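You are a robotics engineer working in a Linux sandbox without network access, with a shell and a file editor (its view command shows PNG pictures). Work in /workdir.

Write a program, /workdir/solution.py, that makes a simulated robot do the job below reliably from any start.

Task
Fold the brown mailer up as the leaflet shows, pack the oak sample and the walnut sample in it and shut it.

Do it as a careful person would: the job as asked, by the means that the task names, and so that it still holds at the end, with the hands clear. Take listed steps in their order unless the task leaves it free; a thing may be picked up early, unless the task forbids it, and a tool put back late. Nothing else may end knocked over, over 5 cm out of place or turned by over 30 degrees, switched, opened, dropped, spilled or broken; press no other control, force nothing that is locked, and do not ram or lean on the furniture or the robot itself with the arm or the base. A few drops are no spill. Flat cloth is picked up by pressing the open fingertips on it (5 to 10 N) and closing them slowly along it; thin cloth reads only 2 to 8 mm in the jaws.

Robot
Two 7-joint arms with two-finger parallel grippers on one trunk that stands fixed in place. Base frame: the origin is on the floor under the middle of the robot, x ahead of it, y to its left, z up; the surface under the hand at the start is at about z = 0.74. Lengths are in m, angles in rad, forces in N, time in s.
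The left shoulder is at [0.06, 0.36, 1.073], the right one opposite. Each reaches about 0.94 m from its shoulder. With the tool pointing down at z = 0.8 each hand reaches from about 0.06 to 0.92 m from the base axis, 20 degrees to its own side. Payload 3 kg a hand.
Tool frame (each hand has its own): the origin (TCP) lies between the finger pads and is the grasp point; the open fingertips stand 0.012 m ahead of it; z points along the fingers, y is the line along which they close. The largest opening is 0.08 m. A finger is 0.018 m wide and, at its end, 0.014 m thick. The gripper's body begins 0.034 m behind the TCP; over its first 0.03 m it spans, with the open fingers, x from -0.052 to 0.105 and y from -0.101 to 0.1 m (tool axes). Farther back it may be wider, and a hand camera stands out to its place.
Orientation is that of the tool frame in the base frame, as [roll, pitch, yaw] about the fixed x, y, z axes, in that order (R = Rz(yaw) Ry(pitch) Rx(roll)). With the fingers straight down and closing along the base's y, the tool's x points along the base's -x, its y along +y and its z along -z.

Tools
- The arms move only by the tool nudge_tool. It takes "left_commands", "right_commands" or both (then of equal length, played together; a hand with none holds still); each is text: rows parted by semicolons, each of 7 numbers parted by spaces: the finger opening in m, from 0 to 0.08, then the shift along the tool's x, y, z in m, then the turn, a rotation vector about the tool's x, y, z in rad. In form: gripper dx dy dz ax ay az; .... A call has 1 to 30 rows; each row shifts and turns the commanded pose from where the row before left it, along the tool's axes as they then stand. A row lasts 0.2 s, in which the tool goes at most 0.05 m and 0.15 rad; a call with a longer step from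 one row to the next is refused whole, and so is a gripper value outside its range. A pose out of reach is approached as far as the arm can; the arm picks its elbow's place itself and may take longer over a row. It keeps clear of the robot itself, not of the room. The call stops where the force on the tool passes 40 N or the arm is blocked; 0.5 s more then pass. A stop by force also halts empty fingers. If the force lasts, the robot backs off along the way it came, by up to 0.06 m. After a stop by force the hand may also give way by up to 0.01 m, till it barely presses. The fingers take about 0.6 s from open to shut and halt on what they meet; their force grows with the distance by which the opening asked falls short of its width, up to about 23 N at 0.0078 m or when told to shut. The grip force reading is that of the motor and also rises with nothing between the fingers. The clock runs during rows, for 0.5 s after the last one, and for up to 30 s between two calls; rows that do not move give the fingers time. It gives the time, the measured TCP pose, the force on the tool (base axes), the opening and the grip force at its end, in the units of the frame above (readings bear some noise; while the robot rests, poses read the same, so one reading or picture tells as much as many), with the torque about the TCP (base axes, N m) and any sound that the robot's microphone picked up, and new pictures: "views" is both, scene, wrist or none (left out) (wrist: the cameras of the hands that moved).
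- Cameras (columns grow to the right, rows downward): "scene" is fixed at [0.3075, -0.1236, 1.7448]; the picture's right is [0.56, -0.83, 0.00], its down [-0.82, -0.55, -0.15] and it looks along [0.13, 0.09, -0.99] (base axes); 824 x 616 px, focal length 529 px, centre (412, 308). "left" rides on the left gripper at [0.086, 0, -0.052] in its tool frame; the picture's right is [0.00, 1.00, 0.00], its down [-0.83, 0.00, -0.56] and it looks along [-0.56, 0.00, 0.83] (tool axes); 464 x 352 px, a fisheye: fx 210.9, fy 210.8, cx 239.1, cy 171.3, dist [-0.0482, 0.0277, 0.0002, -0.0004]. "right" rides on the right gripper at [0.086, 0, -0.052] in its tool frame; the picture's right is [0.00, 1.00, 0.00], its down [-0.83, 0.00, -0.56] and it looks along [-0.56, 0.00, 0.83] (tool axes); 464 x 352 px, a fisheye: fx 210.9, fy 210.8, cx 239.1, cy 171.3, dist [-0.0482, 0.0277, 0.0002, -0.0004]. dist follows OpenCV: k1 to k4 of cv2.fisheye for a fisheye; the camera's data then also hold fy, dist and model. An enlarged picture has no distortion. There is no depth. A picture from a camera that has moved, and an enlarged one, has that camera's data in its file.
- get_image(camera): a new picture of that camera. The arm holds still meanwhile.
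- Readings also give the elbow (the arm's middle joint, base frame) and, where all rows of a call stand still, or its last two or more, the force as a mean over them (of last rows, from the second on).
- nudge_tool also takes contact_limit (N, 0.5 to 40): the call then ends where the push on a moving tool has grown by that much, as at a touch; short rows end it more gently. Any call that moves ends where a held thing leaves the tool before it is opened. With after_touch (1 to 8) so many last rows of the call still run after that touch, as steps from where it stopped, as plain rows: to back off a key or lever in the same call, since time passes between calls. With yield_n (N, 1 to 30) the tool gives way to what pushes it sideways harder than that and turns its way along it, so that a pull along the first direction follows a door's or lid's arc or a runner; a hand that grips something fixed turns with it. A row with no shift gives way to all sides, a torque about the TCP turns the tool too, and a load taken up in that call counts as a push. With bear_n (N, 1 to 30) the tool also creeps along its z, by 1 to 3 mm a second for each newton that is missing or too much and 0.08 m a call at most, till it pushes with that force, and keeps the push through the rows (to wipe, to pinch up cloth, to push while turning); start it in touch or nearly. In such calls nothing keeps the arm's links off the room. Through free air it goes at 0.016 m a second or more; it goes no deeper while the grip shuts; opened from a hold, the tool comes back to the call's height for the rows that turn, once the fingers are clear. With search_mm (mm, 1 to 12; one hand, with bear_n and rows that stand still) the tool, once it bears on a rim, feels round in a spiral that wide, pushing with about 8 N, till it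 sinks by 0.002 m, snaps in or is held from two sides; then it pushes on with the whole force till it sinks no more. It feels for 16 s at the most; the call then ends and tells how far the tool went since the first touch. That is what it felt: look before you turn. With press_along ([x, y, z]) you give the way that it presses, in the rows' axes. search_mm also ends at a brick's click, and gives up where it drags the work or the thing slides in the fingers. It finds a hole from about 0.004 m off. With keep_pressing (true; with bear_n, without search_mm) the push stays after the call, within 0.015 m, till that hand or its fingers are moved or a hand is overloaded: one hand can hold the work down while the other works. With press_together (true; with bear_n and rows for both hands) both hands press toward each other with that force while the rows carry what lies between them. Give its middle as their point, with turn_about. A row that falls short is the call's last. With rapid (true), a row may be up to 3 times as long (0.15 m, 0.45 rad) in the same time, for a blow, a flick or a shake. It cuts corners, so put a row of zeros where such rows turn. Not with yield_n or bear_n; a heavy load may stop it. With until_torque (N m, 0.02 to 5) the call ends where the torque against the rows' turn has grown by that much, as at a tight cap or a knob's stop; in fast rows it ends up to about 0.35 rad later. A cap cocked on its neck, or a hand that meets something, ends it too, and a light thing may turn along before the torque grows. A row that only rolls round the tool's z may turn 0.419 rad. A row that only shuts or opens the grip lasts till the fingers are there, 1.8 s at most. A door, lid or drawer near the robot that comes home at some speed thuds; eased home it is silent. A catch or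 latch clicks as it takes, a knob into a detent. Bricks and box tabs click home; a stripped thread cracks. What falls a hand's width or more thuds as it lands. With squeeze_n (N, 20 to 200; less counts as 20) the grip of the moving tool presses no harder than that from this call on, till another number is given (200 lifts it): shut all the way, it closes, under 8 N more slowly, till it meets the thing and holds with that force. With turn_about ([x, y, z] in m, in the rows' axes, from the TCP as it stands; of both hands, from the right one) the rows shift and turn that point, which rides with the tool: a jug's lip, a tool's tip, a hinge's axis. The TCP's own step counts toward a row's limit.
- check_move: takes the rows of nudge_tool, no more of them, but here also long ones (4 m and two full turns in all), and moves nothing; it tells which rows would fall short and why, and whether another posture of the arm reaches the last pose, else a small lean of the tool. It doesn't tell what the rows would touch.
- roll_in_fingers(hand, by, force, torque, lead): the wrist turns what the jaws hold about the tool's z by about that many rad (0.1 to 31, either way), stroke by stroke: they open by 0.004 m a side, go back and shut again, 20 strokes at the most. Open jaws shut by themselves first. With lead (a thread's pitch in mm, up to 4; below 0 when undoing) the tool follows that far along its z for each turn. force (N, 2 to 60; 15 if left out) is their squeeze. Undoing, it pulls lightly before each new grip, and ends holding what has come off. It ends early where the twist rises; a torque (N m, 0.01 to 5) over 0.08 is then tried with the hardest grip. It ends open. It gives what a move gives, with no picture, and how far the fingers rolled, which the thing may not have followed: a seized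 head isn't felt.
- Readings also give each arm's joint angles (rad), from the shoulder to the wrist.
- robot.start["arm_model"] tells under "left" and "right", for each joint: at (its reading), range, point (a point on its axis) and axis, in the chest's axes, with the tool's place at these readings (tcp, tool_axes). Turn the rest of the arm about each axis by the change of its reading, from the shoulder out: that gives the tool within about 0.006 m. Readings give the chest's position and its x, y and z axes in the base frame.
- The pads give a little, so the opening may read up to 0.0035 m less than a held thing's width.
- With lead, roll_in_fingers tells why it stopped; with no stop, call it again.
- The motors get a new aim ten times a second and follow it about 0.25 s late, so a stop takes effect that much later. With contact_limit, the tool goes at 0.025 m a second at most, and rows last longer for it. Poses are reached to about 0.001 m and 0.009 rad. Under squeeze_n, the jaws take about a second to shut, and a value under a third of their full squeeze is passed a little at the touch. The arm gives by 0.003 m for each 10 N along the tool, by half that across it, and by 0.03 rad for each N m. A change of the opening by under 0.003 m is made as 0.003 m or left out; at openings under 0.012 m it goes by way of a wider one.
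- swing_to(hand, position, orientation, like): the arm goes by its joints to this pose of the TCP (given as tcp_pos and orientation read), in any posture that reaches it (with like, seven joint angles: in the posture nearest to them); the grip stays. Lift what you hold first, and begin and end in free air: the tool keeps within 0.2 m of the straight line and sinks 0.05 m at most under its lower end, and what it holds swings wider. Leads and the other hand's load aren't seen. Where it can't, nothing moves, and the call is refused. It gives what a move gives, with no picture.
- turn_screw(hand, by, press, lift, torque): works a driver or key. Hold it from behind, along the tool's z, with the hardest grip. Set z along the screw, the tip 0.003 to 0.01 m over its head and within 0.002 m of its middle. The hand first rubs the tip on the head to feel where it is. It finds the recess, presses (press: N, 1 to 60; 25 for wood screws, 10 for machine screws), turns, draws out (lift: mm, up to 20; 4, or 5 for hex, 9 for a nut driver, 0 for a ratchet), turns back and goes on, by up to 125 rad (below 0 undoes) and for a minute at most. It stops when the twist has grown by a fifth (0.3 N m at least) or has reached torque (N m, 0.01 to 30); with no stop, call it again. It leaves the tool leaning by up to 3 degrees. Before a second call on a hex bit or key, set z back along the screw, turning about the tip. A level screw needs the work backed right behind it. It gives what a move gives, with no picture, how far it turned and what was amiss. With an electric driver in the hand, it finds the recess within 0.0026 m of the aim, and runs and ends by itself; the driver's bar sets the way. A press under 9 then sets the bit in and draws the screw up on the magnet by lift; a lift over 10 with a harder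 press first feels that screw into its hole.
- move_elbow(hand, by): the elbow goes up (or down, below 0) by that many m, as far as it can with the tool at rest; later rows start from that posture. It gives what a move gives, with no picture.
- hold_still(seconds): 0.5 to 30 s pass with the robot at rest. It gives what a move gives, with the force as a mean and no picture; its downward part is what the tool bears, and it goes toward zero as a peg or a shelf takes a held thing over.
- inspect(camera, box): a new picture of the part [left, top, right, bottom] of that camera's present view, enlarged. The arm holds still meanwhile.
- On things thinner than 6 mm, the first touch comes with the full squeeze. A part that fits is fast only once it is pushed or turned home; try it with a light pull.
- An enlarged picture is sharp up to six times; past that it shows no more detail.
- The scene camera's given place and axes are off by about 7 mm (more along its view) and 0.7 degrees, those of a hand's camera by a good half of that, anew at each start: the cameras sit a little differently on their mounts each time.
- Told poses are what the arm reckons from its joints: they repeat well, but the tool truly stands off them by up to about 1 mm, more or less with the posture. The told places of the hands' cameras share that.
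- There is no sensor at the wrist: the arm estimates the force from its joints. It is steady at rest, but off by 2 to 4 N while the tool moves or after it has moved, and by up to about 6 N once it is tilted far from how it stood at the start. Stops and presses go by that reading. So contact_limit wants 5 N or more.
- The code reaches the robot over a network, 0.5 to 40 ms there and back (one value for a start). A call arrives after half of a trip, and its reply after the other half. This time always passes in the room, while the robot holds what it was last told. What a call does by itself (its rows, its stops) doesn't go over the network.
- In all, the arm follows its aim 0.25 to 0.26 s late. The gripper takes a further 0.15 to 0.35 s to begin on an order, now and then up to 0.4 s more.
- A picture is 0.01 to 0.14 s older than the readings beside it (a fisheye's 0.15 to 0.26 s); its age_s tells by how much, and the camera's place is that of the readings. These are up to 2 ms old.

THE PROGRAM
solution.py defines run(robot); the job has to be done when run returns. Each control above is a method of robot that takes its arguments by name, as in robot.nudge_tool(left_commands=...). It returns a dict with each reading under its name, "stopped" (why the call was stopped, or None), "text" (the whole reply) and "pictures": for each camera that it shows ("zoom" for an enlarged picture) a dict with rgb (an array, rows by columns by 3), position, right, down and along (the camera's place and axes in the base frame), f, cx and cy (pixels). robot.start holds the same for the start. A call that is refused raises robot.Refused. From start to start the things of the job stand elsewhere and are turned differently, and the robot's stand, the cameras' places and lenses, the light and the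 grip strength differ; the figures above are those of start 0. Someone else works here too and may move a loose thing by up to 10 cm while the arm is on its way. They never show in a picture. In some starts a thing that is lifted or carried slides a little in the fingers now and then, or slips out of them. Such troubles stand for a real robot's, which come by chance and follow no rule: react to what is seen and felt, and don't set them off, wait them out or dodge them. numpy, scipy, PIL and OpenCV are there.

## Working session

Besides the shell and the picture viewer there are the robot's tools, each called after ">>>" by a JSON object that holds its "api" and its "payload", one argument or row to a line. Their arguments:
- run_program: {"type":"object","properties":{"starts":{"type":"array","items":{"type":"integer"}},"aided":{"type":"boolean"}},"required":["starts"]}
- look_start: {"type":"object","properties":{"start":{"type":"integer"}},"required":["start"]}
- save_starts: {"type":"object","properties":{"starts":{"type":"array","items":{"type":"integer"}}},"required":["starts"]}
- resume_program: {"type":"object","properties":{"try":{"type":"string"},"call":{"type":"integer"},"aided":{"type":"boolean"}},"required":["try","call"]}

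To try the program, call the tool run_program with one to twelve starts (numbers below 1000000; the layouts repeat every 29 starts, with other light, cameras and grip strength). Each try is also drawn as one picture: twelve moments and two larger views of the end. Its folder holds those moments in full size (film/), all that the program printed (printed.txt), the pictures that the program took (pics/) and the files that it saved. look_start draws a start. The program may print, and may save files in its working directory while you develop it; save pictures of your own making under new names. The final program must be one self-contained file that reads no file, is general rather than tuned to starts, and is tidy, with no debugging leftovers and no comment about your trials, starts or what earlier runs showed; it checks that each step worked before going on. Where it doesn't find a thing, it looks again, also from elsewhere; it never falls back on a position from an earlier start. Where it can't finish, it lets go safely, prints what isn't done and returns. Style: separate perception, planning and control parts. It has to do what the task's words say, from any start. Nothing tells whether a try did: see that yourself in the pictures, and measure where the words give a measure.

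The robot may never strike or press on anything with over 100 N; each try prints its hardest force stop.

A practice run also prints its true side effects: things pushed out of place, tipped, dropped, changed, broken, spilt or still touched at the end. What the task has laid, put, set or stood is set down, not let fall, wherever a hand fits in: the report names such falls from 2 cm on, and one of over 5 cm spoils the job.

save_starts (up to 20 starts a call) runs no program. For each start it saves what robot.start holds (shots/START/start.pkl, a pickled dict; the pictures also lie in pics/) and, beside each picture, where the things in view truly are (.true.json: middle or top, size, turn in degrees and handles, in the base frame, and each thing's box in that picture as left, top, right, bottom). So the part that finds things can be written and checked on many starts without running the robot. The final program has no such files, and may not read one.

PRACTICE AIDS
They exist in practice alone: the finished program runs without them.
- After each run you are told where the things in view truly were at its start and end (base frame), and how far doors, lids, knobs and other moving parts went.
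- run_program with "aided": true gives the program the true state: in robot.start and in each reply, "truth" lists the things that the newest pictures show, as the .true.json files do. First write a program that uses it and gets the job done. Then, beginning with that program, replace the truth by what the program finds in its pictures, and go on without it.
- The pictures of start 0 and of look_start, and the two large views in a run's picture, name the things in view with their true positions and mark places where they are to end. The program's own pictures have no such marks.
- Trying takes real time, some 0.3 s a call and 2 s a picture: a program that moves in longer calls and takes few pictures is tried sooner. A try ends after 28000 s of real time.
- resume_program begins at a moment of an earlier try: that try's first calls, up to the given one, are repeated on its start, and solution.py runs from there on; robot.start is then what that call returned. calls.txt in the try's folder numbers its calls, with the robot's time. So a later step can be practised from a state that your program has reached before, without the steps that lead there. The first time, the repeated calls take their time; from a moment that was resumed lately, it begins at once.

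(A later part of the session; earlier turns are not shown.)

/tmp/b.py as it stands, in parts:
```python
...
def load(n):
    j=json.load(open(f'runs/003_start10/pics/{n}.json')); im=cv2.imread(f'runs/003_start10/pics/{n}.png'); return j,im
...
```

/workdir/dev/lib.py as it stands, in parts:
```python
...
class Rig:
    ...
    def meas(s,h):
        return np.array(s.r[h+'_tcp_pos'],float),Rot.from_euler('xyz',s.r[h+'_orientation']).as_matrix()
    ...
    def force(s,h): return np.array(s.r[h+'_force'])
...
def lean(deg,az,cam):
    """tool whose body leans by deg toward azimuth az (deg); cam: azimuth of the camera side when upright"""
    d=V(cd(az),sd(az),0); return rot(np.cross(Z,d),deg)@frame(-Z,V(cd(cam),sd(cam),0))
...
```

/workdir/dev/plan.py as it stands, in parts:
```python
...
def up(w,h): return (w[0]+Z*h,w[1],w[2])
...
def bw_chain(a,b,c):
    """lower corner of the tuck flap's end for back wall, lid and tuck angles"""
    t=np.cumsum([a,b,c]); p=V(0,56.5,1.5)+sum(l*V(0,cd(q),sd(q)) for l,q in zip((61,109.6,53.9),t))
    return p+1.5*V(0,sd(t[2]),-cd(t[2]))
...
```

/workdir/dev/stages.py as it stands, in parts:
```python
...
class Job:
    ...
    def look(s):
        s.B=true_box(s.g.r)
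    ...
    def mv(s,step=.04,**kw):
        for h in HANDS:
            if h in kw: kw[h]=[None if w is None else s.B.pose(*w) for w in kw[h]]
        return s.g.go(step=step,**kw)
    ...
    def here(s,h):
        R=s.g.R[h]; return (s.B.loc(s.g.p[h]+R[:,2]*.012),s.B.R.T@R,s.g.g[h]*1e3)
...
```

```bash
cd /workdir; ls; ls dev runs; cat dev/lib.py; cat dev/plan.py; cat dev/stages.py; cat solution.py
```

```text
dev
pics
runs
shots
solution.py
start0
dev:
__pycache__
geo.py
lay.py
lib.py
mont.py
plan.py
rect.py
stages.py

runs:
003_start10
004_start10
005_start10
006_start10
007_start10
008_start10
009_start10
010_start10
011_start10
012_start10
013_start10
014_start10
015_start10
016_start10
017_start10
018_start10
019_start10
020_start7
021_start7
022_start7
023_start7
024_start7
025_start7
026_start7
027_start7
028_start7
029_start0
030_start0
031_start0
import numpy as np, cv2
from scipy.spatial.transform import Rotation as Rot
np.set_printoptions(precision=4,suppress=True,linewidth=200)
def V(*a): return np.array(a,float)
def unit(v):
    v=np.asarray(v,float); return v/np.linalg.norm(v)
def rot(axis,deg): return Rot.from_rotvec(unit(axis)*np.radians(deg)).as_matrix()
X,Y,Z=np.eye(3)
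def frame(z,x):
    z=unit(z); x=unit(np.asarray(x,float)-z*np.dot(x,z)); return np.c_[x,np.cross(z,x),z]
HANDS=('left','right')
class Rig:
    def __init__(s,robot):
        s.strict=True; s.robot=robot; s.r=robot.start; s.p={}; s.R={}; s.g={}
        for h in HANDS:
            s.sync(h); s.g[h]=float(np.clip(s.r[h+'_gripper_width'],0,.08))
            if s.g[h]<.004: s.g[h]=0.
    def meas(s,h):
        return np.array(s.r[h+'_tcp_pos'],float),Rot.from_euler('xyz',s.r[h+'_orientation']).as_matrix()
    def sync(s,h): s.p[h],s.R[h]=s.meas(h)
    def force(s,h): return np.array(s.r[h+'_force'])
    def rows(s,ways,step=.04,turn=.13):
        """ways: hand-> list of (p,R,g); None keeps"""
        n=max(len(w) for w in ways.values()); out={h:[] for h in ways}
        cur={h:(s.p[h],s.R[h],s.g[h]) for h in ways}
        for i in range(n):
            nxt={}; k=1
            for h,w in ways.items():
                t=w[i] if i<len(w) and w[i] is not None else (None,None,None)
                t=tuple(t)+(None,)*(3-len(t))
                nxt[h]=tuple(c if a is None else a for a,c in zip(t,cur[h]))
                k=max(k,np.linalg.norm(nxt[h][0]-cur[h][0])/step,Rot.from_matrix(cur[h][1].T@nxt[h][1]).magnitude()/turn)
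            k=int(np.ceil(k-1e-9))
            for h in ways:
                p0,R0,g0=cur[h]; p1,R1,g1=nxt[h]; w=Rot.from_matrix(R0.T@R1).as_rotvec()
                for j in range(1,k+1):
                    out[h].append((p0+(p1-p0)*j/k,R0@Rot.from_rotvec(w*j/k).as_matrix(),g1))
            cur=nxt
        return out
    def text(s,h,poses):
        p,R=s.p[h],s.R[h]; t=[]
        for q,Q,g in poses:
            t.append(' '.join('%.6f'%a for a in [g,*(R.T@(q-p)),*Rot.from_matrix(R.T@Q).as_rotvec()])); p,R=q,Q
        return ';'.join(t)
    def go(s,step=.04,turn=.13,**kw):
        ways={h:kw.pop(h) for h in HANDS if h in kw}
        rows=s.rows(ways,step,turn); n=len(next(iter(rows.values())))
        views=kw.pop('views',None)
        for i in range(0,n,30):
            a={h+'_commands':s.text(h,rows[h][i:i+30]) for h in rows}
            if views and i+30>=n: a['views']=views
            s.r=s.robot.nudge_tool(**a,**kw)
            for h in rows: s.p[h],s.R[h],s.g[h]=rows[h][i:i+30][-1]
            notes=[l for l in s.r['text'].split('\n') if not l.startswith(('time','left_','right_','chest','left joints','right joints','truth','stops so'))]
            if notes and not s.r['stopped']: print('NOTE',notes)
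            if any('out of reach' in l for l in notes): raise SystemExit
            for h in rows:
                if np.linalg.norm(s.meas(h)[0]-s.p[h])>.012 and not s.r['stopped'] and not kw: print('SHORT',h,(s.meas(h)[0]-s.p[h])*1e3)
            if s.r['stopped']:
                print('STOP',s.r['stopped'][:110])
                for h in HANDS: s.sync(h)
                if s.strict and 'contact_limit' not in kw: s.show('at stop'); print(angles(s.r)); raise SystemExit
                return s.r['stopped']
            if 'bear_n' in kw or 'yield_n' in kw:
                for h in rows: s.sync(h)
    def show(s,tag='',hands=HANDS):
        t='%-10s t=%.1f'%(tag,s.r['time'])
        for h in hands:
            p,R=s.meas(h)
            t+=' | %s z%.4f err(mm)%s a%.3f F%s w%.4f'%(h[0],p[2],np.round((p-s.p[h])*1e3,1),Rot.from_matrix(R.T@s.R[h]).magnitude(),s.force(h),s.r[h+'_gripper_width'])
        print(t)
def things(r):
    t=r.get('truth',[])
    if isinstance(t,dict): t=t.get('things',t)
    return {a['name']:a for a in t}
def angles(r):
    sh=lambda k:''.join(w[0] for w in k.split()[2:]) if k!='brown mailer lid' else 'lid'
    T=things(r); m=T.get('brown mailer')
    return ' '.join('%s=%.0f'%(sh(k),a['now']) for k,a in sorted(T.items()) if 'now' in a and 'mailer' in k)+(' @%s %s tilt %s'%(m['centre'],m['yaw'],m['tilt']) if m else '')
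class Box:
    """blank frame in mm; poses given by the fingertip face centre"""
    def __init__(s,c,yaw,z=.7403):
        s.o=V(c[0],c[1],z); s.R=rot(Z,yaw); s.yaw=yaw
    def pt(s,*p): return s.o+s.R@(np.array(p,float).ravel()*1e-3)
    def pose(s,tip,R,g=None):
        R=s.R@R; return (s.pt(*tip)-R[:,2]*.012,R,None if g is None else g*1e-3)
    def loc(s,p): return s.R.T@(np.asarray(p)-s.o)*1e3
def box_from_truth(r):
    T=things(r); c=np.array(T['brown mailer']['centre']); yaw=T['brown mailer']['yaw']
    return Box(c,yaw)
def sd(a): return np.sin(np.radians(a))
def cd(a): return np.cos(np.radians(a))
def ang(r):
    sh=lambda k:''.join(w[0] for w in k.split()[2:]) if k!='brown mailer lid' else 'lid'
    return {sh(k):a['now'] for k,a in things(r).items() if 'now' in a and 'mailer' in k}
def check(g,**ways):
    return g.robot.check_move(**{h+'_commands':g.text(h,[(w[0],w[1],0.) for w in ws]) for h,ws in ways.items()})
def lean(deg,az,cam):
    """tool whose body leans by deg toward azimuth az (deg); cam: azimuth of the camera side when upright"""
    d=V(cd(az),sd(az),0); return rot(np.cross(Z,d),deg)@frame(-Z,V(cd(cam),sd(cam),0))
PIV={'front wall':(0,-56.5),'back wall':(0,56.5),'left outer wall':(-93.3,0),'right outer wall':(93.3,0)}
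FLAT={'lid':(0,117.5),'tuck flap':(0,227.1),'left wall top':(-154.3,0),'right wall top':(154.3,0),'left inner wall':(-161.1,0),'right inner wall':(161.1,0),
 'left back ear':(-89.8,87.8),'right back ear':(89.8,87.8),'left front ear':(-89.8,-87.8),'right front ear':(89.8,-87.8),'left lid wing':(-82,170.8),'right lid wing':(82,170.8)}
def true_box(r):
    T=things(r); m=T['brown mailer']; a=[(0,0)]; b=[m['centre'][:2]]
    for k,p in {**PIV,**FLAT}.items():
        t=T.get('brown mailer '+k)
        if t and (k in PIV or t['pivot'][2]<.7425): a.append(p); b.append(t['pivot'][:2])
    a=np.array(a)*1e-3; b=np.array(b)
    if len(a)<3: return Box(m['centre'],m['yaw'])
    A=a-a.mean(0); Bm=b-b.mean(0)
    yaw=np.degrees(np.arctan2((A[:,0]*Bm[:,1]-A[:,1]*Bm[:,0]).sum(),(A*Bm).sum()))
    return Box(b.mean(0)-rot(Z,yaw)[:2,:2]@a.mean(0),yaw)
"""hand paths in the blank frame (mm): waypoints are (fingertip centre, R, opening)"""
from lib import *
def corner(p,R,cx=0,cy=0,g=0):
    """waypoint that puts the fingertip point (cx,cy) at p"""
    return (np.asarray(p,float)-R[:,0]*cx-R[:,1]*cy,R,g)
def up(w,h): return (w[0]+Z*h,w[1],w[2])
def off(w,*d): return (w[0]+V(*d),w[1],w[2])
def press_at(u,v,R,g=0,z=3):
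    low=min((R[:,0]*a+R[:,1]*b)[2] for a in (-9,9) for b in (-14-g/2,14+g/2))
    return (V(u,v,z-low),R,g)
# front wall
FW_HOLD=press_at(-25,15,lean(42,90,-90))
def fw_push(a,k=5,m=0,u=42):
    lam=np.interp(a,(50,100,130,145),(0,33,33,26)); R=lean(lam,-90,0); L=60.3
    d=V(0,-cd(a),sd(a)); n=V(0,sd(a),cd(a)); H=V(u,-56.5,1.5)
    edge=H+(L-k)*d-1.5*n+R[:,2]*m
    face=H+np.interp(a,(75,130),(L-10,48))*d-1.5*n
    t=np.clip((a-62)/13,0,1)
    return corner(edge*(1-t)+face*t,R,0,14*np.sign(R[1,1]))
# back wall
def side_hold(s,u=180,v=0): return press_at(s*u,v,lean(22,90-90*s,90-90*s),60)
def bw_chain(a,b,c):
    """lower corner of the tuck flap's end for back wall, lid and tuck angles"""
    t=np.cumsum([a,b,c]); p=V(0,56.5,1.5)+sum(l*V(0,cd(q),sd(q)) for l,q in zip((61,109.6,53.9),t))
    return p+1.5*V(0,sd(t[2]),-cd(t[2]))
def bw_bend(a): return np.interp(a,(0,15),(0,13)),np.interp(a,(0,15),(0,5))
def bw_push(a,k=3,m=0,u=-40):
    R=lean(np.interp(a,(70,115),(0,45)),90,-90); b,c=bw_bend(a); t=a+b+c
    e=bw_chain(a,b,c)+V(u,0,0)-k*V(0,cd(t),sd(t))
    w=np.clip((t-75)/15,0,1)
    p=e-m*((1-w)*Z+w*V(0,cd(t),sd(t)))
    if a>100:
        r=np.interp(a,(100,128),(212,48)); b*=max(0,r-61)/r/.72
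        p=V(u,56.5,1.5)+min(r,61)*V(0,cd(a),sd(a))+max(0,r-61)*V(0,cd(a+b),sd(a+b))+1.5*V(0,sd(a+b),-cd(a+b))
    return corner(p,R,np.interp(a+np.interp(a,(70,115),(0,45)),(175,185),(9,-9)),0)
from plan import *
import time
T0=time.time()
class Job:
    def __init__(s,robot):
        s.robot=robot; s.g=Rig(robot); s.A={}; s.B=true_box(robot.start)
    def look(s):
        s.B=true_box(s.g.r)
    def st(s,t,*keys,h=None):
        g=s.g; s.A.update(ang(g.r)); m=things(g.r).get('brown mailer'); o='%-7s t%.0f/%.0f '%(t,g.r['time'],time.time()-T0)
        for k in ([h] if h else HANDS):
            p,R=g.meas(k); o+='%s%s F%s '%(k[0],np.round(s.B.loc(p+R[:,2]*.012)).astype(int),np.round(s.B.R.T@g.force(k)).astype(int))
        a=ang(g.r); o+=' '.join('%s=%s'%(k,'%.0f'%a[k] if k in a else '?') for k in keys)
        if m: o+=' @%s %.0f/%s'%(np.round(s.B.loc(m['centre']))[:2].astype(int),m['yaw']-s.B.yaw,m['tilt'])
        print(' '.join(o.split()))
    def mv(s,step=.04,**kw):
        for h in HANDS:
            if h in kw: kw[h]=[None if w is None else s.B.pose(*w) for w in kw[h]]
        return s.g.go(step=step,**kw)
    def hold(s,t): s.g.r=s.robot.hold_still(seconds=t)
    def here(s,h):
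        R=s.g.R[h]; return (s.B.loc(s.g.p[h]+R[:,2]*.012),s.B.R.T@R,s.g.g[h]*1e3)
    def front(s):
        H=FW_HOLD; w0=off(fw_push(0,-7),0,0,0)
        s.mv(left=[up(H,130),up(H,9)],right=[off(w0,0,-10,130),up(w0,9)])
        s.mv(left=[up(H,-5.5)],right=[up(w0,-.8)],step=.002,views='wrist'); s.st('hold')
        s.mv(right=[up(fw_push(0),-.8)]+[fw_push(a) for a in range(5,31,5)],step=.003); s.st('30','fw')
        s.mv(right=[fw_push(a,4) for a in (25,20,15,10)]+[up(w0,10),w0],step=.003); s.st('rel','fw')
        s.mv(right=[fw_push(a,5,9) for a in range(10,60,5)],step=.003); s.st('55','fw')
        s.mv(right=[fw_push(a,4,9) for a in range(60,147,5)],step=.005); s.st('145','fw','rfe')
        s.hold(15); s.st('held','fw','rfe')
        s.mv(right=[fw_push(a,0,9) for a in range(135,60,-10)]+[off(fw_push(65,0,9),0,-5,30)],step=.01); s.st('rel','fw','rfe')
        s.mv(left=[up(H,20),up(H,110)],right=[off(fw_push(65,0,9),60,0,100)],views='scene')
    def back(s):
        H=side_hold(-1); w0=bw_push(0,-7)
        s.mv(left=[up(H,110),up(H,9)],right=[(V(100,0,200),w0[1],0),None])
        s.mv(right=[up(w0,100),up(w0,9)])
        s.mv(left=[up(H,-7)],right=[up(w0,-.8)],step=.002,views='wrist'); s.st('hold')
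        s.mv(right=[up(bw_push(0,3),-.8)]+[bw_push(a,3) for a in (1,2,3,5)],step=.003); s.st('5','bw','lid','tf')
        s.mv(right=[bw_push(a,3) for a in (7,10,15,20,25,30)],step=.008,views='scene'); s.st('30','bw','lid','tf','low')
        s.mv(right=[bw_push(a,3) for a in range(35,61,5)],step=.012); s.st('60','bw','lid','tf','low')
        s.mv(right=[bw_push(a,3,np.interp(a,(60,80),(0,9))) for a in range(65,101,5)],step=.012,views='scene'); s.st('100','bw','lid','tf','low')
        s.mv(right=[bw_push(a,3,9) for a in range(104,146,4)],step=.012,views='scene'); s.st('144','bw','lid','tf','low','rbe')
import sys; sys.path.insert(0,'/workdir/dev')
from stages import *
def run(robot):
    j=Job(robot); g=j.g; j.mv(left=[up(j.here('left'),-8)],step=.002,views='both')
    def tip():
        p,R=g.meas('right'); t=j.B.loc(p+R[:,2]*.012); return '(%.1f %.1f|%.0f %.0f)'%(t[1]-9-281,t[2],*(j.B.R.T@g.force('right'))[1:])
    for z0,k,lam in ((-1.5,3,0),(-1.5,5,0),(-1.5,8,0),(-1.5,5,4),(-1.5,5,-4)):
        j.look(); R=lean(lam,90,-90); P=lambda *a: corner(bw_push(*a,u=0)[0]-Y*9+Z*max(0,18*sd(lam)),R,9,0)
        w0=P(0,-5); o='%s %s %s '%(z0,k,lam)
        j.mv(right=[up(w0,6),up(w0,z0)],step=.003); o+=tip()
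        j.mv(right=[up(P(0,k),z0)],step=.002); o+=tip()
        j.mv(right=[P(1,k),P(2,k),P(3,k)],step=.003,views='wrist'); o+=tip(); a=ang(g.r)
        print(o,[a.get(k) for k in ('bw','lid','tf')],true_box(g.r).loc(j.B.o).round(1)[:2],(j.B.R.T@g.force('left')).round(0))
        j.mv(right=[P(1,k),up(w0,6)],step=.006)
```

```bash
cd /workdir; cat dev/geo.py; cat dev/mont.py; cat dev/rect.py; cat dev/lay.py
```

```text
"""offline geometry in the blank frame, mm"""
from lib import *
from scipy.spatial import ConvexHull
def uniq(a):
    o=[]
    for v in a:
        v=v/np.linalg.norm(v)
        if not any(abs(v@w)>.999 for w in o): o.append(v)
    return np.array(o)
class Cv:
    def __init__(s,v,n=None,e=None,f=None):
        s.v=np.array(v,float)
        if n is None:
            h=ConvexHull(s.v); n=uniq(h.equations[:,:3]); e=[]; f=[]
            for i,nb in enumerate(h.neighbors):
                for j in nb:
                    if j>i and h.equations[i,:3]@h.equations[j,:3]<.999: e.append(np.cross(h.equations[i,:3],h.equations[j,:3]))
            e=uniq(e); seen=[]
            for q in h.equations:
                if any(np.allclose(q,w,atol=1e-6) for w in seen): continue
                seen.append(q); idx=np.where(abs(s.v@q[:3]+q[3])<1e-6)[0]; c=s.v[idx].mean(0); a=unit(s.v[idx[0]]-c); b=np.cross(q[:3],a)
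                f.append(idx[np.argsort(np.arctan2((s.v[idx]-c)@b,(s.v[idx]-c)@a))])
        s.n,s.e,s.f=n,e,f; s.c=s.v.mean(0); s.r=np.linalg.norm(s.v-s.c,axis=1).max()
    def at(s,R,t): return Cv(s.v@R.T+t,s.n@R.T,s.e@R.T,s.f)
def sep(a,b):
    d=np.linalg.norm(a.c-b.c)-a.r-b.r
    if d>40: return d
    x=np.cross(a.e[:,None],b.e[None]).reshape(-1,3); l=np.linalg.norm(x,axis=1); ax=np.r_[a.n,b.n,x[l>1e-3]/l[l>1e-3,None]]
    A=a.v@ax.T; B=b.v@ax.T
    return np.maximum(A.min(0)-B.max(0),B.min(0)-A.max(0)).max()
def box(x,y,z): return Cv([(a,b,c) for a in x for b in y for c in z])
def cyl(r,z,n=10): return Cv([(r*cd(a),r*sd(a),c) for a in np.arange(n)*360/n for c in z])
TIP={s:box((-9,9),(0,14*s),(-4,12)) for s in (1,-1)}
DIA={s:Cv([(x,y*s,z) for x in (-9,9) for y,z in ((0,-4),(14,-4),(10,-20),(24,-20))]) for s in (1,-1)}
ROOT={s:box((-10,10),(10*s,24*s),(-34,-20)) for s in (1,-1)}
BODY={'body':box((-21,21),(-101,101),(-100,-34)),'mid':box((-32,32),(-45,45),(-104,-75)),'cam':box((-15,15),(-22,22),(-14,14)).at(rot(Y,-34),V(90,0,-62)),
      'strut':Cv([(x,y,z) for y in (-12,12) for x,z in ((20,-98),(20,-82),(90,-62),(95,-80))]),'bbox':box((-52,-20),(-25,25),(-79,-41)),'l7':cyl(46,(-165,-104)),'l6':cyl(60,(-260,-165))}
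def hand(tip,R,g=0):
    t=np.asarray(tip,float)-R[:,2]*12; o={k:c.at(R,t) for k,c in BODY.items()}
    for s,n in ((1,'+'),(-1,'-')):
        for k,d in (('tip',TIP),('dia',DIA),('root',ROOT)): o[k+n]=d[s].at(R,t+R[:,1]*s*g/2)
    return o
def rect(u,v): return [(a,b) for a in u for b in v]
EAR=[(90.5,114.5),(116.3,112.7),(141.6,98.3),(141.6,63),(138,58.7),(90.5,58.5)]
WING=[(82.5,119),(89.7,120.7),(96,123),(106.8,130.6),(116,140),(133,165.4),(133,201.3),(82.6,220)]
TUCK=[(77,227.1),(77,257),(75.6,267),(71,274),(63.5,279),(55,281)]
PAN={'base':(None,None,None,rect((-93.3,93.3),(-56.5,56.5))),
 'fw':('base',(0,-56.5),-X,rect((-89.7,89.7),(-116.8,-56.5))),'bw':('base',(0,56.5),X,rect((-89.7,89.7),(117.5,56.5))),
 'lid':('bw',(0,117.5),X,rect((-82.4,82.4),(117.5,227.1))),'tf':('lid',(0,227.1),X,TUCK+[(-a,b) for a,b in TUCK])}
for n,s in (('r',1),('l',-1)):
    m=lambda P,t=1:[(a*s,b*t) for a,b in P]; ax=-Y*s
    PAN[n+'fe']=('fw',(89.8*s,0),ax,m(EAR,-1)); PAN[n+'be']=('bw',(89.8*s,0),ax,m(EAR)); PAN[n+'lw']=('lid',(82*s,0),ax,m(WING))
    PAN[n+'ow']=('base',(93.3*s,0),ax,m(rect((94,154.3),(-57.6,57.6)))); PAN[n+'wt']=(n+'ow',(154.3*s,0),ax,m(rect((154.3,161.1),(-53.5,53.5))))
    PAN[n+'iw']=(n+'wt',(161.1*s,0),ax,m([(161.1,53.2),(161.1,-53.2),(218.8,50.3),(218.8,-50.3)]))
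    for t in (1,-1): PAN[n+'tab%d'%t]=(n+'iw',(161.1*s,0),ax,m([(218.8,17.5),(218.8,41),(222,20.5),(222,38)],t))
SHAPE={k:Cv([(a,b,z) for a,b in p[3] for z in (0,3)]) for k,p in PAN.items()}
def frames(A):
    T={'base':(np.eye(3),np.zeros(3))}
    for k,(par,pv,ax,_) in PAN.items():
        if par is None: continue
        R0,t0=T[par]; R=rot(ax,A.get(k,0)); p=V(*pv,1.5); T[k]=(R0@R,R0@(p-R@p)+t0)
    return T
def panels(A): return {k:SHAPE[k].at(*T) for k,T in frames(A).items()}
def near(A,B,lim=8):
    o=[(sep(a,b),i,j) for i,a in A.items() for j,b in B.items()]
    return sorted((round(float(d),1),i,j) for d,i,j in o if d<lim)
def table(H,lim=6): return sorted((round(float(c.v[:,2].min()),1),k,'table') for k,c in H.items() if c.v[:,2].min()<lim)
def report(tag,A,*hs,lim=5):
    P=panels(A); H=[hand(*h) for h in hs]; f=lambda L:' '.join('%s/%s:%g'%(i,j,d) for d,i,j in L[:5])
    t='%s'%tag
    for i,h in enumerate(H): t+=' | h%d '%i+f(sorted(near(h,P,lim)+table(h,lim)))
    if len(H)==2: t+=' | hh '+f(near(H[0],H[1],25)[:3])
    print(t)
def draw(A,hs,views=((90,0),(0,0),(-50,35)),size=420,scale=1.,c=(0,20,90)):
    objs=[(c_,(120,170,210)) for c_ in panels(A).values()]
    for h,col in zip(hs,((200,200,255),(255,210,190))): objs+=[(c_,col) for c_ in hand(*h).values()]
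    out=[]
    for az,el in views:
        d=-V(cd(az-90)*cd(el),sd(az-90)*cd(el),sd(el)); r=unit(np.cross(d,Z)); dn=np.cross(d,r); im=np.full((size,size,3),255,np.uint8); zb=np.full((size,size),1e9)
        yy,xx=np.mgrid[:size,:size]
        for o,col in objs:
            q=(o.v-c)@np.c_[r,dn,d]; q[:,:2]=q[:,:2]*scale+size/2
            for f in o.f:
                p=q[f]; n=np.cross(p[1]-p[0],p[2]-p[0])
                if abs(n[2])<1e-6: continue
                m=np.zeros((size,size),np.uint8); cv2.fillConvexPoly(m,np.round(p[:,:2]).astype(np.int32),1); cv2.polylines(m,[np.round(p[:,:2]).astype(np.int32)],True,2)
                i=np.nonzero(m); z=np.clip(p[0,2]-(n[0]*(i[1]-p[0,0])+n[1]*(i[0]-p[0,1]))/n[2],p[:,2].min(),p[:,2].max()); ok=z<zb[i]+.3; j=(i[0][ok],i[1][ok])
                zb[j]=z[ok]; im[j]=np.where((m[j]==2)[:,None],40,np.array(col)*(.6+.4*abs(unit(n)[2])))
        if el==0: y=int(size/2+c[2]*scale); im[y]=(0,160,0)
        out.append(im)
    return np.hstack(out)
import sys,glob
from PIL import Image, ImageDraw
# usage: mont.py run pattern [cols] [width] [first] [last]
run=sorted(glob.glob('/workdir/runs/%s*'%sys.argv[1]))[-1] if sys.argv[1]!='last' else sorted(glob.glob('/workdir/runs/*'),key=lambda s:int(s.split('/')[-1].split('_')[0]))[-1]
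fs=sorted(f for p in sys.argv[2].split(',') for f in glob.glob(run+'/'+p))
cols=int(sys.argv[3]) if len(sys.argv)>3 else 3; w=int(sys.argv[4]) if len(sys.argv)>4 else 520
if len(sys.argv)>5: fs=fs[int(sys.argv[5]):int(sys.argv[6]) if len(sys.argv)>6 else None]
h=w*3//4; W=Image.new('RGB',(w*cols,h*((len(fs)+cols-1)//cols)))
for i,f in enumerate(fs):
    im=Image.open(f).convert('RGB').resize((w,h),Image.LANCZOS); ImageDraw.Draw(im).text((3,3),f.split('/')[-1],fill=(255,255,0)); W.paste(im,(w*(i%cols),h*(i//cols)))
W.save('/tmp/m.png'); print(run,len(fs))
import pickle,sys,cv2,numpy as np
def top(p,x=(.15,.95),y=(-.55,.6),s=.004,z=.7403):
    X,Y=np.meshgrid(np.arange(x[1],x[0],-s),np.arange(y[1],y[0],-s),indexing='ij')
    d=np.stack([X,Y,np.full_like(X,z)],-1)-p['position']; w=d@np.array(p['along'])
    return cv2.remap(np.asarray(p['rgb']),(p['cx']+p['f']*(d@np.array(p['right']))/w).astype('f4'),(p['cy']+p['f']*(d@np.array(p['down']))/w).astype('f4'),cv2.INTER_AREA)[...,::-1].copy()
if __name__=='__main__':
    o=[]
    for k in range(30):
        im=top(pickle.load(open(f'shots/{k}/start.pkl','rb'))['pictures']['scene'])
        for x in (.3,.5,.7,.8): im[int((.95-x)/.004),::4]=(0,255,255)
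        for y in (-.2,0,.2,.4): im[::4,int((.6-y)/.004)]=(0,255,255)
        cv2.putText(im,str(k),(3,18),0,.6,(0,0,255),2); o.append(im)
    cv2.imwrite('/tmp/m.png',np.vstack([np.hstack(o[i:i+5]) for i in range(0,30,5)]))
import json,glob,sys,pickle
sys.path.insert(0,'dev')
from lib import *
for s in range(29):
    T={}
    for c in ('scene','left','right'):
        t=json.load(open(f'shots/{s}/pics/000_{c}.true.json'))
        if isinstance(t,dict): t=t.get('things',t)
        for a in t: T[a['name']]=a
    m=T['brown mailer']
    o=lambda k:(np.round(T[k]['centre'][:2],2),round(T[k]['yaw'])) if k in T else None
    print(s,m['centre'][:2],m['yaw'],o('oak sample'),o('walnut sample'),[ (k,np.round(T[k].get('centre',T[k].get('top'))[:2],2),T[k].get('yaw')) for k in T if 'leaf' in k])
```

View /workdir/start0/pics/000_scene.png

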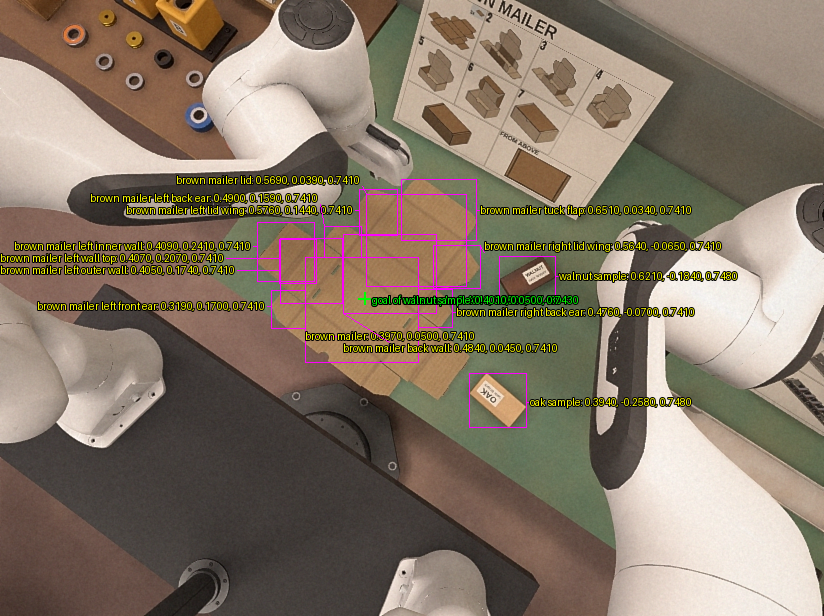

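```bash
cd /workdir; sed -i "s/up(j.here('left'),-8)/up(j.here('left'),-1.5)/" solution.py; cat runs/029_start0/calls.txt | cut -c1-110; cat runs/029_start0/printed.txt
```

```text
1 4.3 s nudge_tool
2 6.4 s nudge_tool
3 10.2 s nudge_tool
4 13.9 s nudge_tool
5 19.0 s nudge_tool
6 23.4 s nudge_tool
7 38.9 s hold_still
8 41.8 s nudge_tool
9 43.6 s nudge_tool
10 47.7 s nudge_tool
11 50.7 s nudge_tool
12 52.8 s nudge_tool
13 56.9 s nudge_tool
14 61.3 s nudge_tool
15 64.2 s nudge_tool
16 66.1 s nudge_tool
hold t6/5 l[-25 15 9] F[ 0 -1 16] r[ 42 -138 0] F[1 0 1] @[0 0] 1/0
30 t10/12 l[-25 18 8] F[ 1 4 15] r[ 41 -119 28] F[ 2 -2 1] fw=-0 @[1 3] 1/0
rel t14/17 l[-25 18 8] F[ 1 4 15] r[ 42 -138 1] F[ 1 -2 1] fw=-0 @[1 3] 1/0
55 t19/25 l[-25 18 8] F[ 1 7 14] r[ 42 -103 37] F[ 2 -1 1] fw=6 @[1 7] 3/0
145 t23/31 l[-25 18 8] F[ 0 6 14] r[ 41 -31 25] F[ 2 -1 1] fw=6 rfe=0 @[1 7] 3/0
held t39/49 l[-25 18 8] F[ 1 6 14] r[ 41 -31 25] F[ 3 -1 1] fw=6 rfe=-0 @[1 6] 3/0
rel t42/53 l[-25 18 8] F[ 0 6 14] r[ 42 -100 75] F[ 0 -1 0] fw=6 rfe=-0 @[1 6] 3/0
hold t53/62 l[-180 0 6] F[ 0 -1 21] r[-40 297 1] F[ 2 -1 1] @[0 0] 1/0
5 t57/68 l[-180 -1 6] F[ 0 -2 21] r[-40 284 34] F[ 1 -1 -1] bw=-0 lid=0 tf=0 @[ 0 -1] -0/0
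30 t61/74 l[-180 -1 6] F[ 0 -1 20] r[-41 233 146] F[ 2 -2 0] bw=-0 lid=0 tf=0 low=-0 @[ 0 -1] -0/0
60 t64/78 l[-180 -1 6] F[-1 -1 20] r[-40 140 211] F[ 0 -1 1] bw=-0 lid=0 tf=0 low=-0 @[ 0 -1] -0/0
NOTE ['right hand out of reach, approached as far as the arm can: row 6 (row 6: the arm would meet the other arm; short by 0.007 m and 0.035 rad)']
```

>>> {"api": "resume_program", "payload": {
  "try": "029_start0",
  "call": 12,
  "aided": true
}}

```text
start 0: the program ran to its end; ended at 91 s after 21 calls; force stops 0; side effects: mailer left inner is still touched; picture: runs/032_start0/film.png
truly, at the start (base frame, m): brown mailer middle [0.397, 0.05, 0.741], turned -93.0 degrees; oak sample middle [0.394, -0.258, 0.748], turned 83.0 degrees; brown mailer inside top [0.401, 0.05, 0.743], turned -93.0 degrees; walnut sample middle [0.621, -0.184, 0.748], turned -27.0 degrees; brown mailer left lid wing middle [0.576, 0.144, 0.741], turned to 0.0 degrees (shut 90.0, open 0.0); brown mailer left back ear middle [0.49, 0.159, 0.741], turned to 0.0 degrees (shut 90.0, open 0.0); brown mailer lid middle [0.569, 0.039, 0.741], turned to -0.0 degrees (shut 90.0, open 0.0); brown mailer back wall middle [0.484, 0.045, 0.741], turned to -0.0 degrees (shut 90.0, open 0.0); brown mailer tuck flap middle [0.651, 0.034, 0.741], turned to -0.0 degrees (shut 90.0, open 0.0); brown mailer left outer wall middle [0.405, 0.174, 0.741], turned to -0.0 degrees (shut 90.0, open 0.0); brown mailer left wall top middle [0.407, 0.207, 0.741], turned to 0.0 degrees (shut 90.0, open 0.0); brown mailer left inner wall middle [0.409, 0.241, 0.741], turned to 0.0 degrees (shut 90.0, open 0.0); end bracket middle [0.525, -0.438, 0.757], turned 5.0 degrees; brown mailer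 right lid wing middle [0.564, -0.065, 0.741], turned to 0.0 degrees (shut 90.0, open 0.0); brown mailer right back ear middle [0.476, -0.07, 0.741], turned to 0.0 degrees (shut 90.0, open 0.0); brown mailer left front ear middle [0.319, 0.17, 0.741], turned to -0.0 degrees (shut 90.0, open 0.0)
truly, at the end (base frame, m): brown mailer middle [0.393, 0.05, 0.742], turned -94.0 degrees; oak sample middle [0.394, -0.258, 0.748], turned 83.0 degrees; brown mailer inside top [0.397, 0.05, 0.743], turned -94.0 degrees; walnut sample middle [0.621, -0.184, 0.748], turned -27.0 degrees; brown mailer left inner wall middle [0.407, 0.241, 0.741], turned to 0.3 degrees (shut 90.0, open 0.0); brown mailer left wall top middle [0.405, 0.208, 0.741], turned to -0.2 degrees (shut 90.0, open 0.0); brown mailer tuck flap middle [0.647, 0.032, 0.742], turned to 0.4 degrees (shut 90.0, open 0.0); brown mailer left outer wall middle [0.402, 0.174, 0.742], turned to -0.0 degrees (shut 90.0, open 0.0); brown mailer left front ear middle [0.316, 0.171, 0.745], turned to -0.0 degrees (shut 90.0, open 0.0); brown mailer left back ear middle [0.487, 0.159, 0.742], turned to 0.0 degrees (shut 90.0, open 0.0); brown mailer lid middle [0.565, 0.038, 0.742], turned to 0.3 degrees (shut 90.0, open 0.0); brown mailer left lid wing middle [0.573, 0.142, 0.742], turned to 0.0 degrees (shut 90.0, open 0.0); brown mailer right lid wing middle [0.558, -0.066, 0.742], turned to 0.0 degrees (shut 90.0, open 0.0); mailer leaflet middle [0.861, 0.013, 0.873], turned -87.0 degrees; brown mailer front wall middle [0.307, 0.057, 0.745], turned to 6.1 degrees (shut 90.0, open 0.0); brown mailer back wall middle [0.48, 0.044, 0.742], turned to -0.0 degrees (shut 90.0, open 0.0)
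truly, parts that move: brown mailer left lid wing turns from 90 (shut) to 0 (open) degrees: 0 at the start, 0 to 0 on the way, 0 at the end; brown mailer left back ear turns from 90 (shut) to 0 (open) degrees: 0 at the start, 0 to 0 on the way, 0 at the end; brown mailer lid turns from 90 (shut) to 0 (open) degrees: -0 at the start, -0 to 4 on the way, 0.3 at the end; brown mailer back wall turns from 90 (shut) to 0 (open) degrees: -0 at the start, -0 to 2.8 on the way, -0 at the end; brown mailer tuck flap turns from 90 (shut) to 0 (open) degrees: -0 at the start, -0 to 0.4 on the way, 0.4 at the end; brown mailer left outer wall turns from 90 (shut) to 0 (open) degrees: -0 at the start, -0 to -0 on the way, -0 at the end; brown mailer left wall top turns from 90 (shut) to 0 (open) degrees: 0 at the start, -0.2 to 0 on the way, -0.2 at the end; brown mailer left inner wall turns from 90 (shut) to 0 (open) degrees: 0 at the start, 0 to 0.3 on the way, 0.3 at the end
-1.5 3 0 (5.6 -0.1|-2 3)(-0.5 -0.1|4 1)(-4.2 20.1|-2 -1) [-0.0, 0.2, -0.0] [0.  1.4] [-1. -2. 24.]
-1.5 5 0 (4.6 -0.2|-2 3)(-1.4 -0.1|7 1)(-5.9 19.6|-2 1) [-0.0, 0.0, 0.0] [0.3 2.1] [-1. -2. 24.]
-1.5 8 0 (4.8 -0.2|-2 2)(-3.7 0.0|10 -0)(-9.2 20.2|-1 1) [-0.0, 0.0, 0.0] [0.3 4.3] [-2. -3. 24.]
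-1.5 5 4 (4.1 0.3|-3 2)(-1.6 0.3|9 1)(-6.3 20.9|-1 -1) [-0.0, 0.4, -0.0] [0.1 1.2] [-2. -3. 24.]
-1.5 5 -4 (4.2 0.4|-2 3)(-1.5 0.6|9 1)(-2.8 22.0|6 1) [2.8, 4.0, 0.3] [-0.   2.5] [-2. -4. 24.]
```

```bash
cd /workdir; ls runs/032_start0/pics | head -40; python3 - <<'E'
from PIL import Image
import glob
fs=sorted(glob.glob('/workdir/runs/032_start0/pics/*right.png'))
print(fs)
W=Image.new('RGB',(400*3,300*2))
for i,f in enumerate(fs[-6:]):
    W.paste(Image.open(f).convert('RGB').crop((189,110,289,185)).resize((400,300),Image.LANCZOS),(400*(i%3),300*(i//3)))
W.save('/tmp/m.png')
E
```

```text
019_left.json
019_left.png
019_right.json
019_right.png
020_left.json
020_left.png
020_scene.json
020_scene.png
024_right.json
024_right.png
029_right.json
029_right.png
034_right.json
034_right.png
039_right.json
039_right.png
044_right.json
044_right.png
['/workdir/runs/032_start0/pics/019_right.png', '/workdir/runs/032_start0/pics/024_right.png', '/workdir/runs/032_start0/pics/029_right.png', '/workdir/runs/032_start0/pics/034_right.png', '/workdir/runs/032_start0/pics/039_right.png', '/workdir/runs/032_start0/pics/044_right.png']
```

View /tmp/m.png

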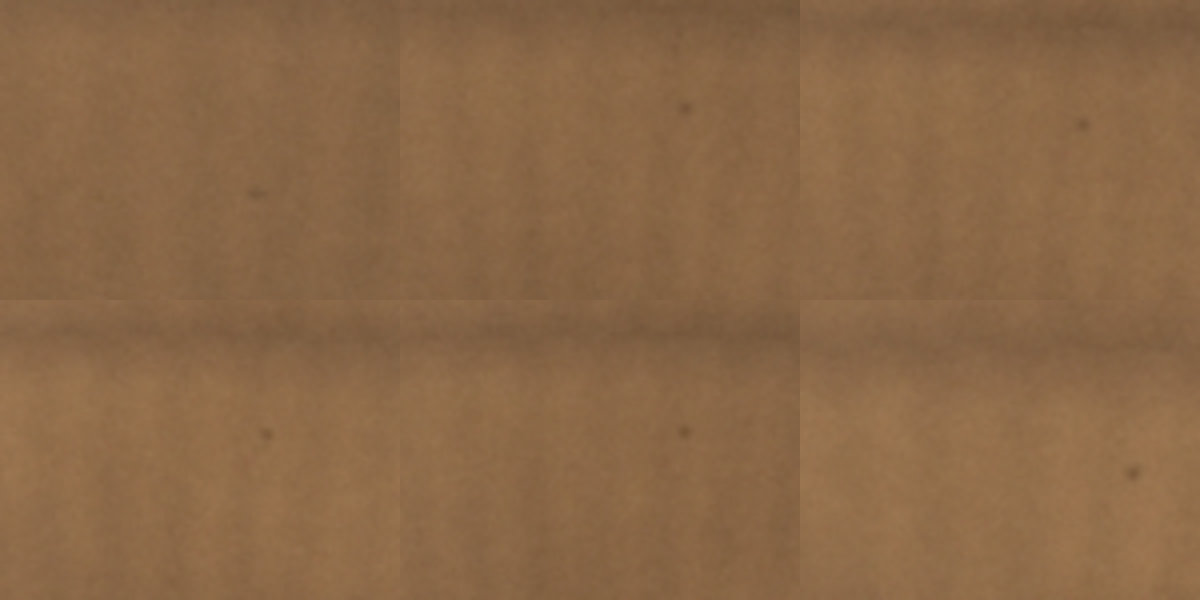

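```bash
cd /workdir; python3 dev/mont.py 032 'pics/039_right.png,pics/044_right.png' 2 560
```

```text
/workdir/runs/032_start0 2
```

View /tmp/m.png

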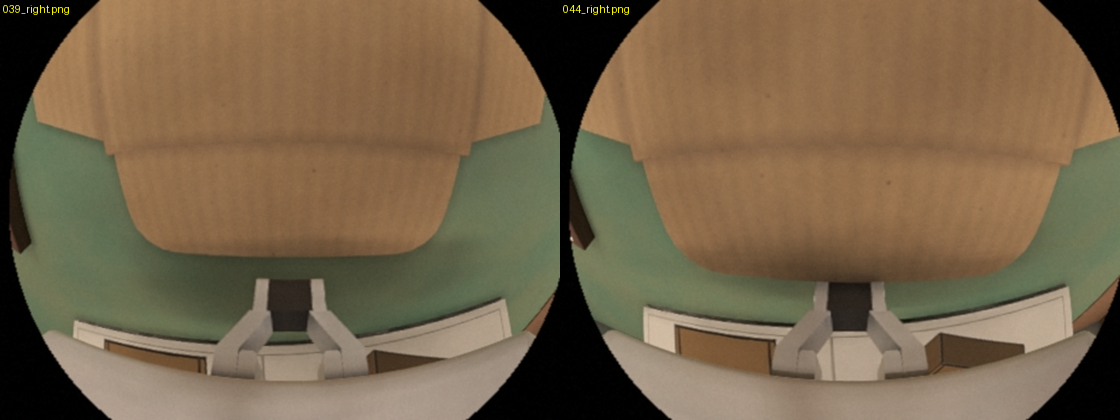

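```bash
cd /workdir; python3 - <<'E'
import json
for s in (0,1,5,7,10):
  t=json.load(open(f'shots/{s}/pics/000_scene.true.json'))
  if isinstance(t,dict): t=t.get('things',t)
  for a in t:
    if 'leaf' in a['name']: print(s,{k:v for k,v in a.items() if k!='box'})
E
cat > solution.py <<'E'
import sys; sys.path.insert(0,'/workdir/dev')
from stages import *
def run(robot):
    j=Job(robot); g=j.g; j.mv(left=[up(j.here('left'),-2)],step=.002,views='both')
    def tip(d):
        p,R=g.meas('right'); t=j.B.loc(p+R[:,2]*.012); a=ang(g.r); h=bw_chain(*[a.get(k,0) for k in ('bw','lid','tf')])[2]
        return '(%.1f z%.1f h%.1f|%.0f %.0f)'%(t[1]-d-281,t[2],h,*(j.B.R.T@g.force('right'))[1:])
    for face,k,lam in (('side',5,0),('side',5,-8),('back',5,0),('back',4,0)):
        j.look(); R=lean(lam,90,-90 if face=='side' else 0); d=9 if face=='side' else 14
        P=lambda k,z:(V(-20,281+d-k,z+abs(d*sd(lam))),R,0)
        o='%s %s %s '%(face,k,lam)
        j.mv(right=[up(j.here('right'),10),P(-5,12),P(-5,6)],step=.02)
        j.mv(right=[P(-5,-1),P(k,-1)],step=.002); o+=tip(d)
        for z in (.5,2,4,8):
            j.mv(right=[P(k,z)],step=.002,views='wrist'); o+=tip(d)
        print(o)
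        j.mv(right=[P(-5,6)],step=.006,views='wrist')
E
```

```text
1 {'name': 'mailer leaflet', 'centre': [0.867, -0.019, 0.873], 'size': [0.42, 0.193, 0.265], 'yaw': -88.0, 'tilt': 0, 'foot_top_z': [0.74, 1.005]}
```

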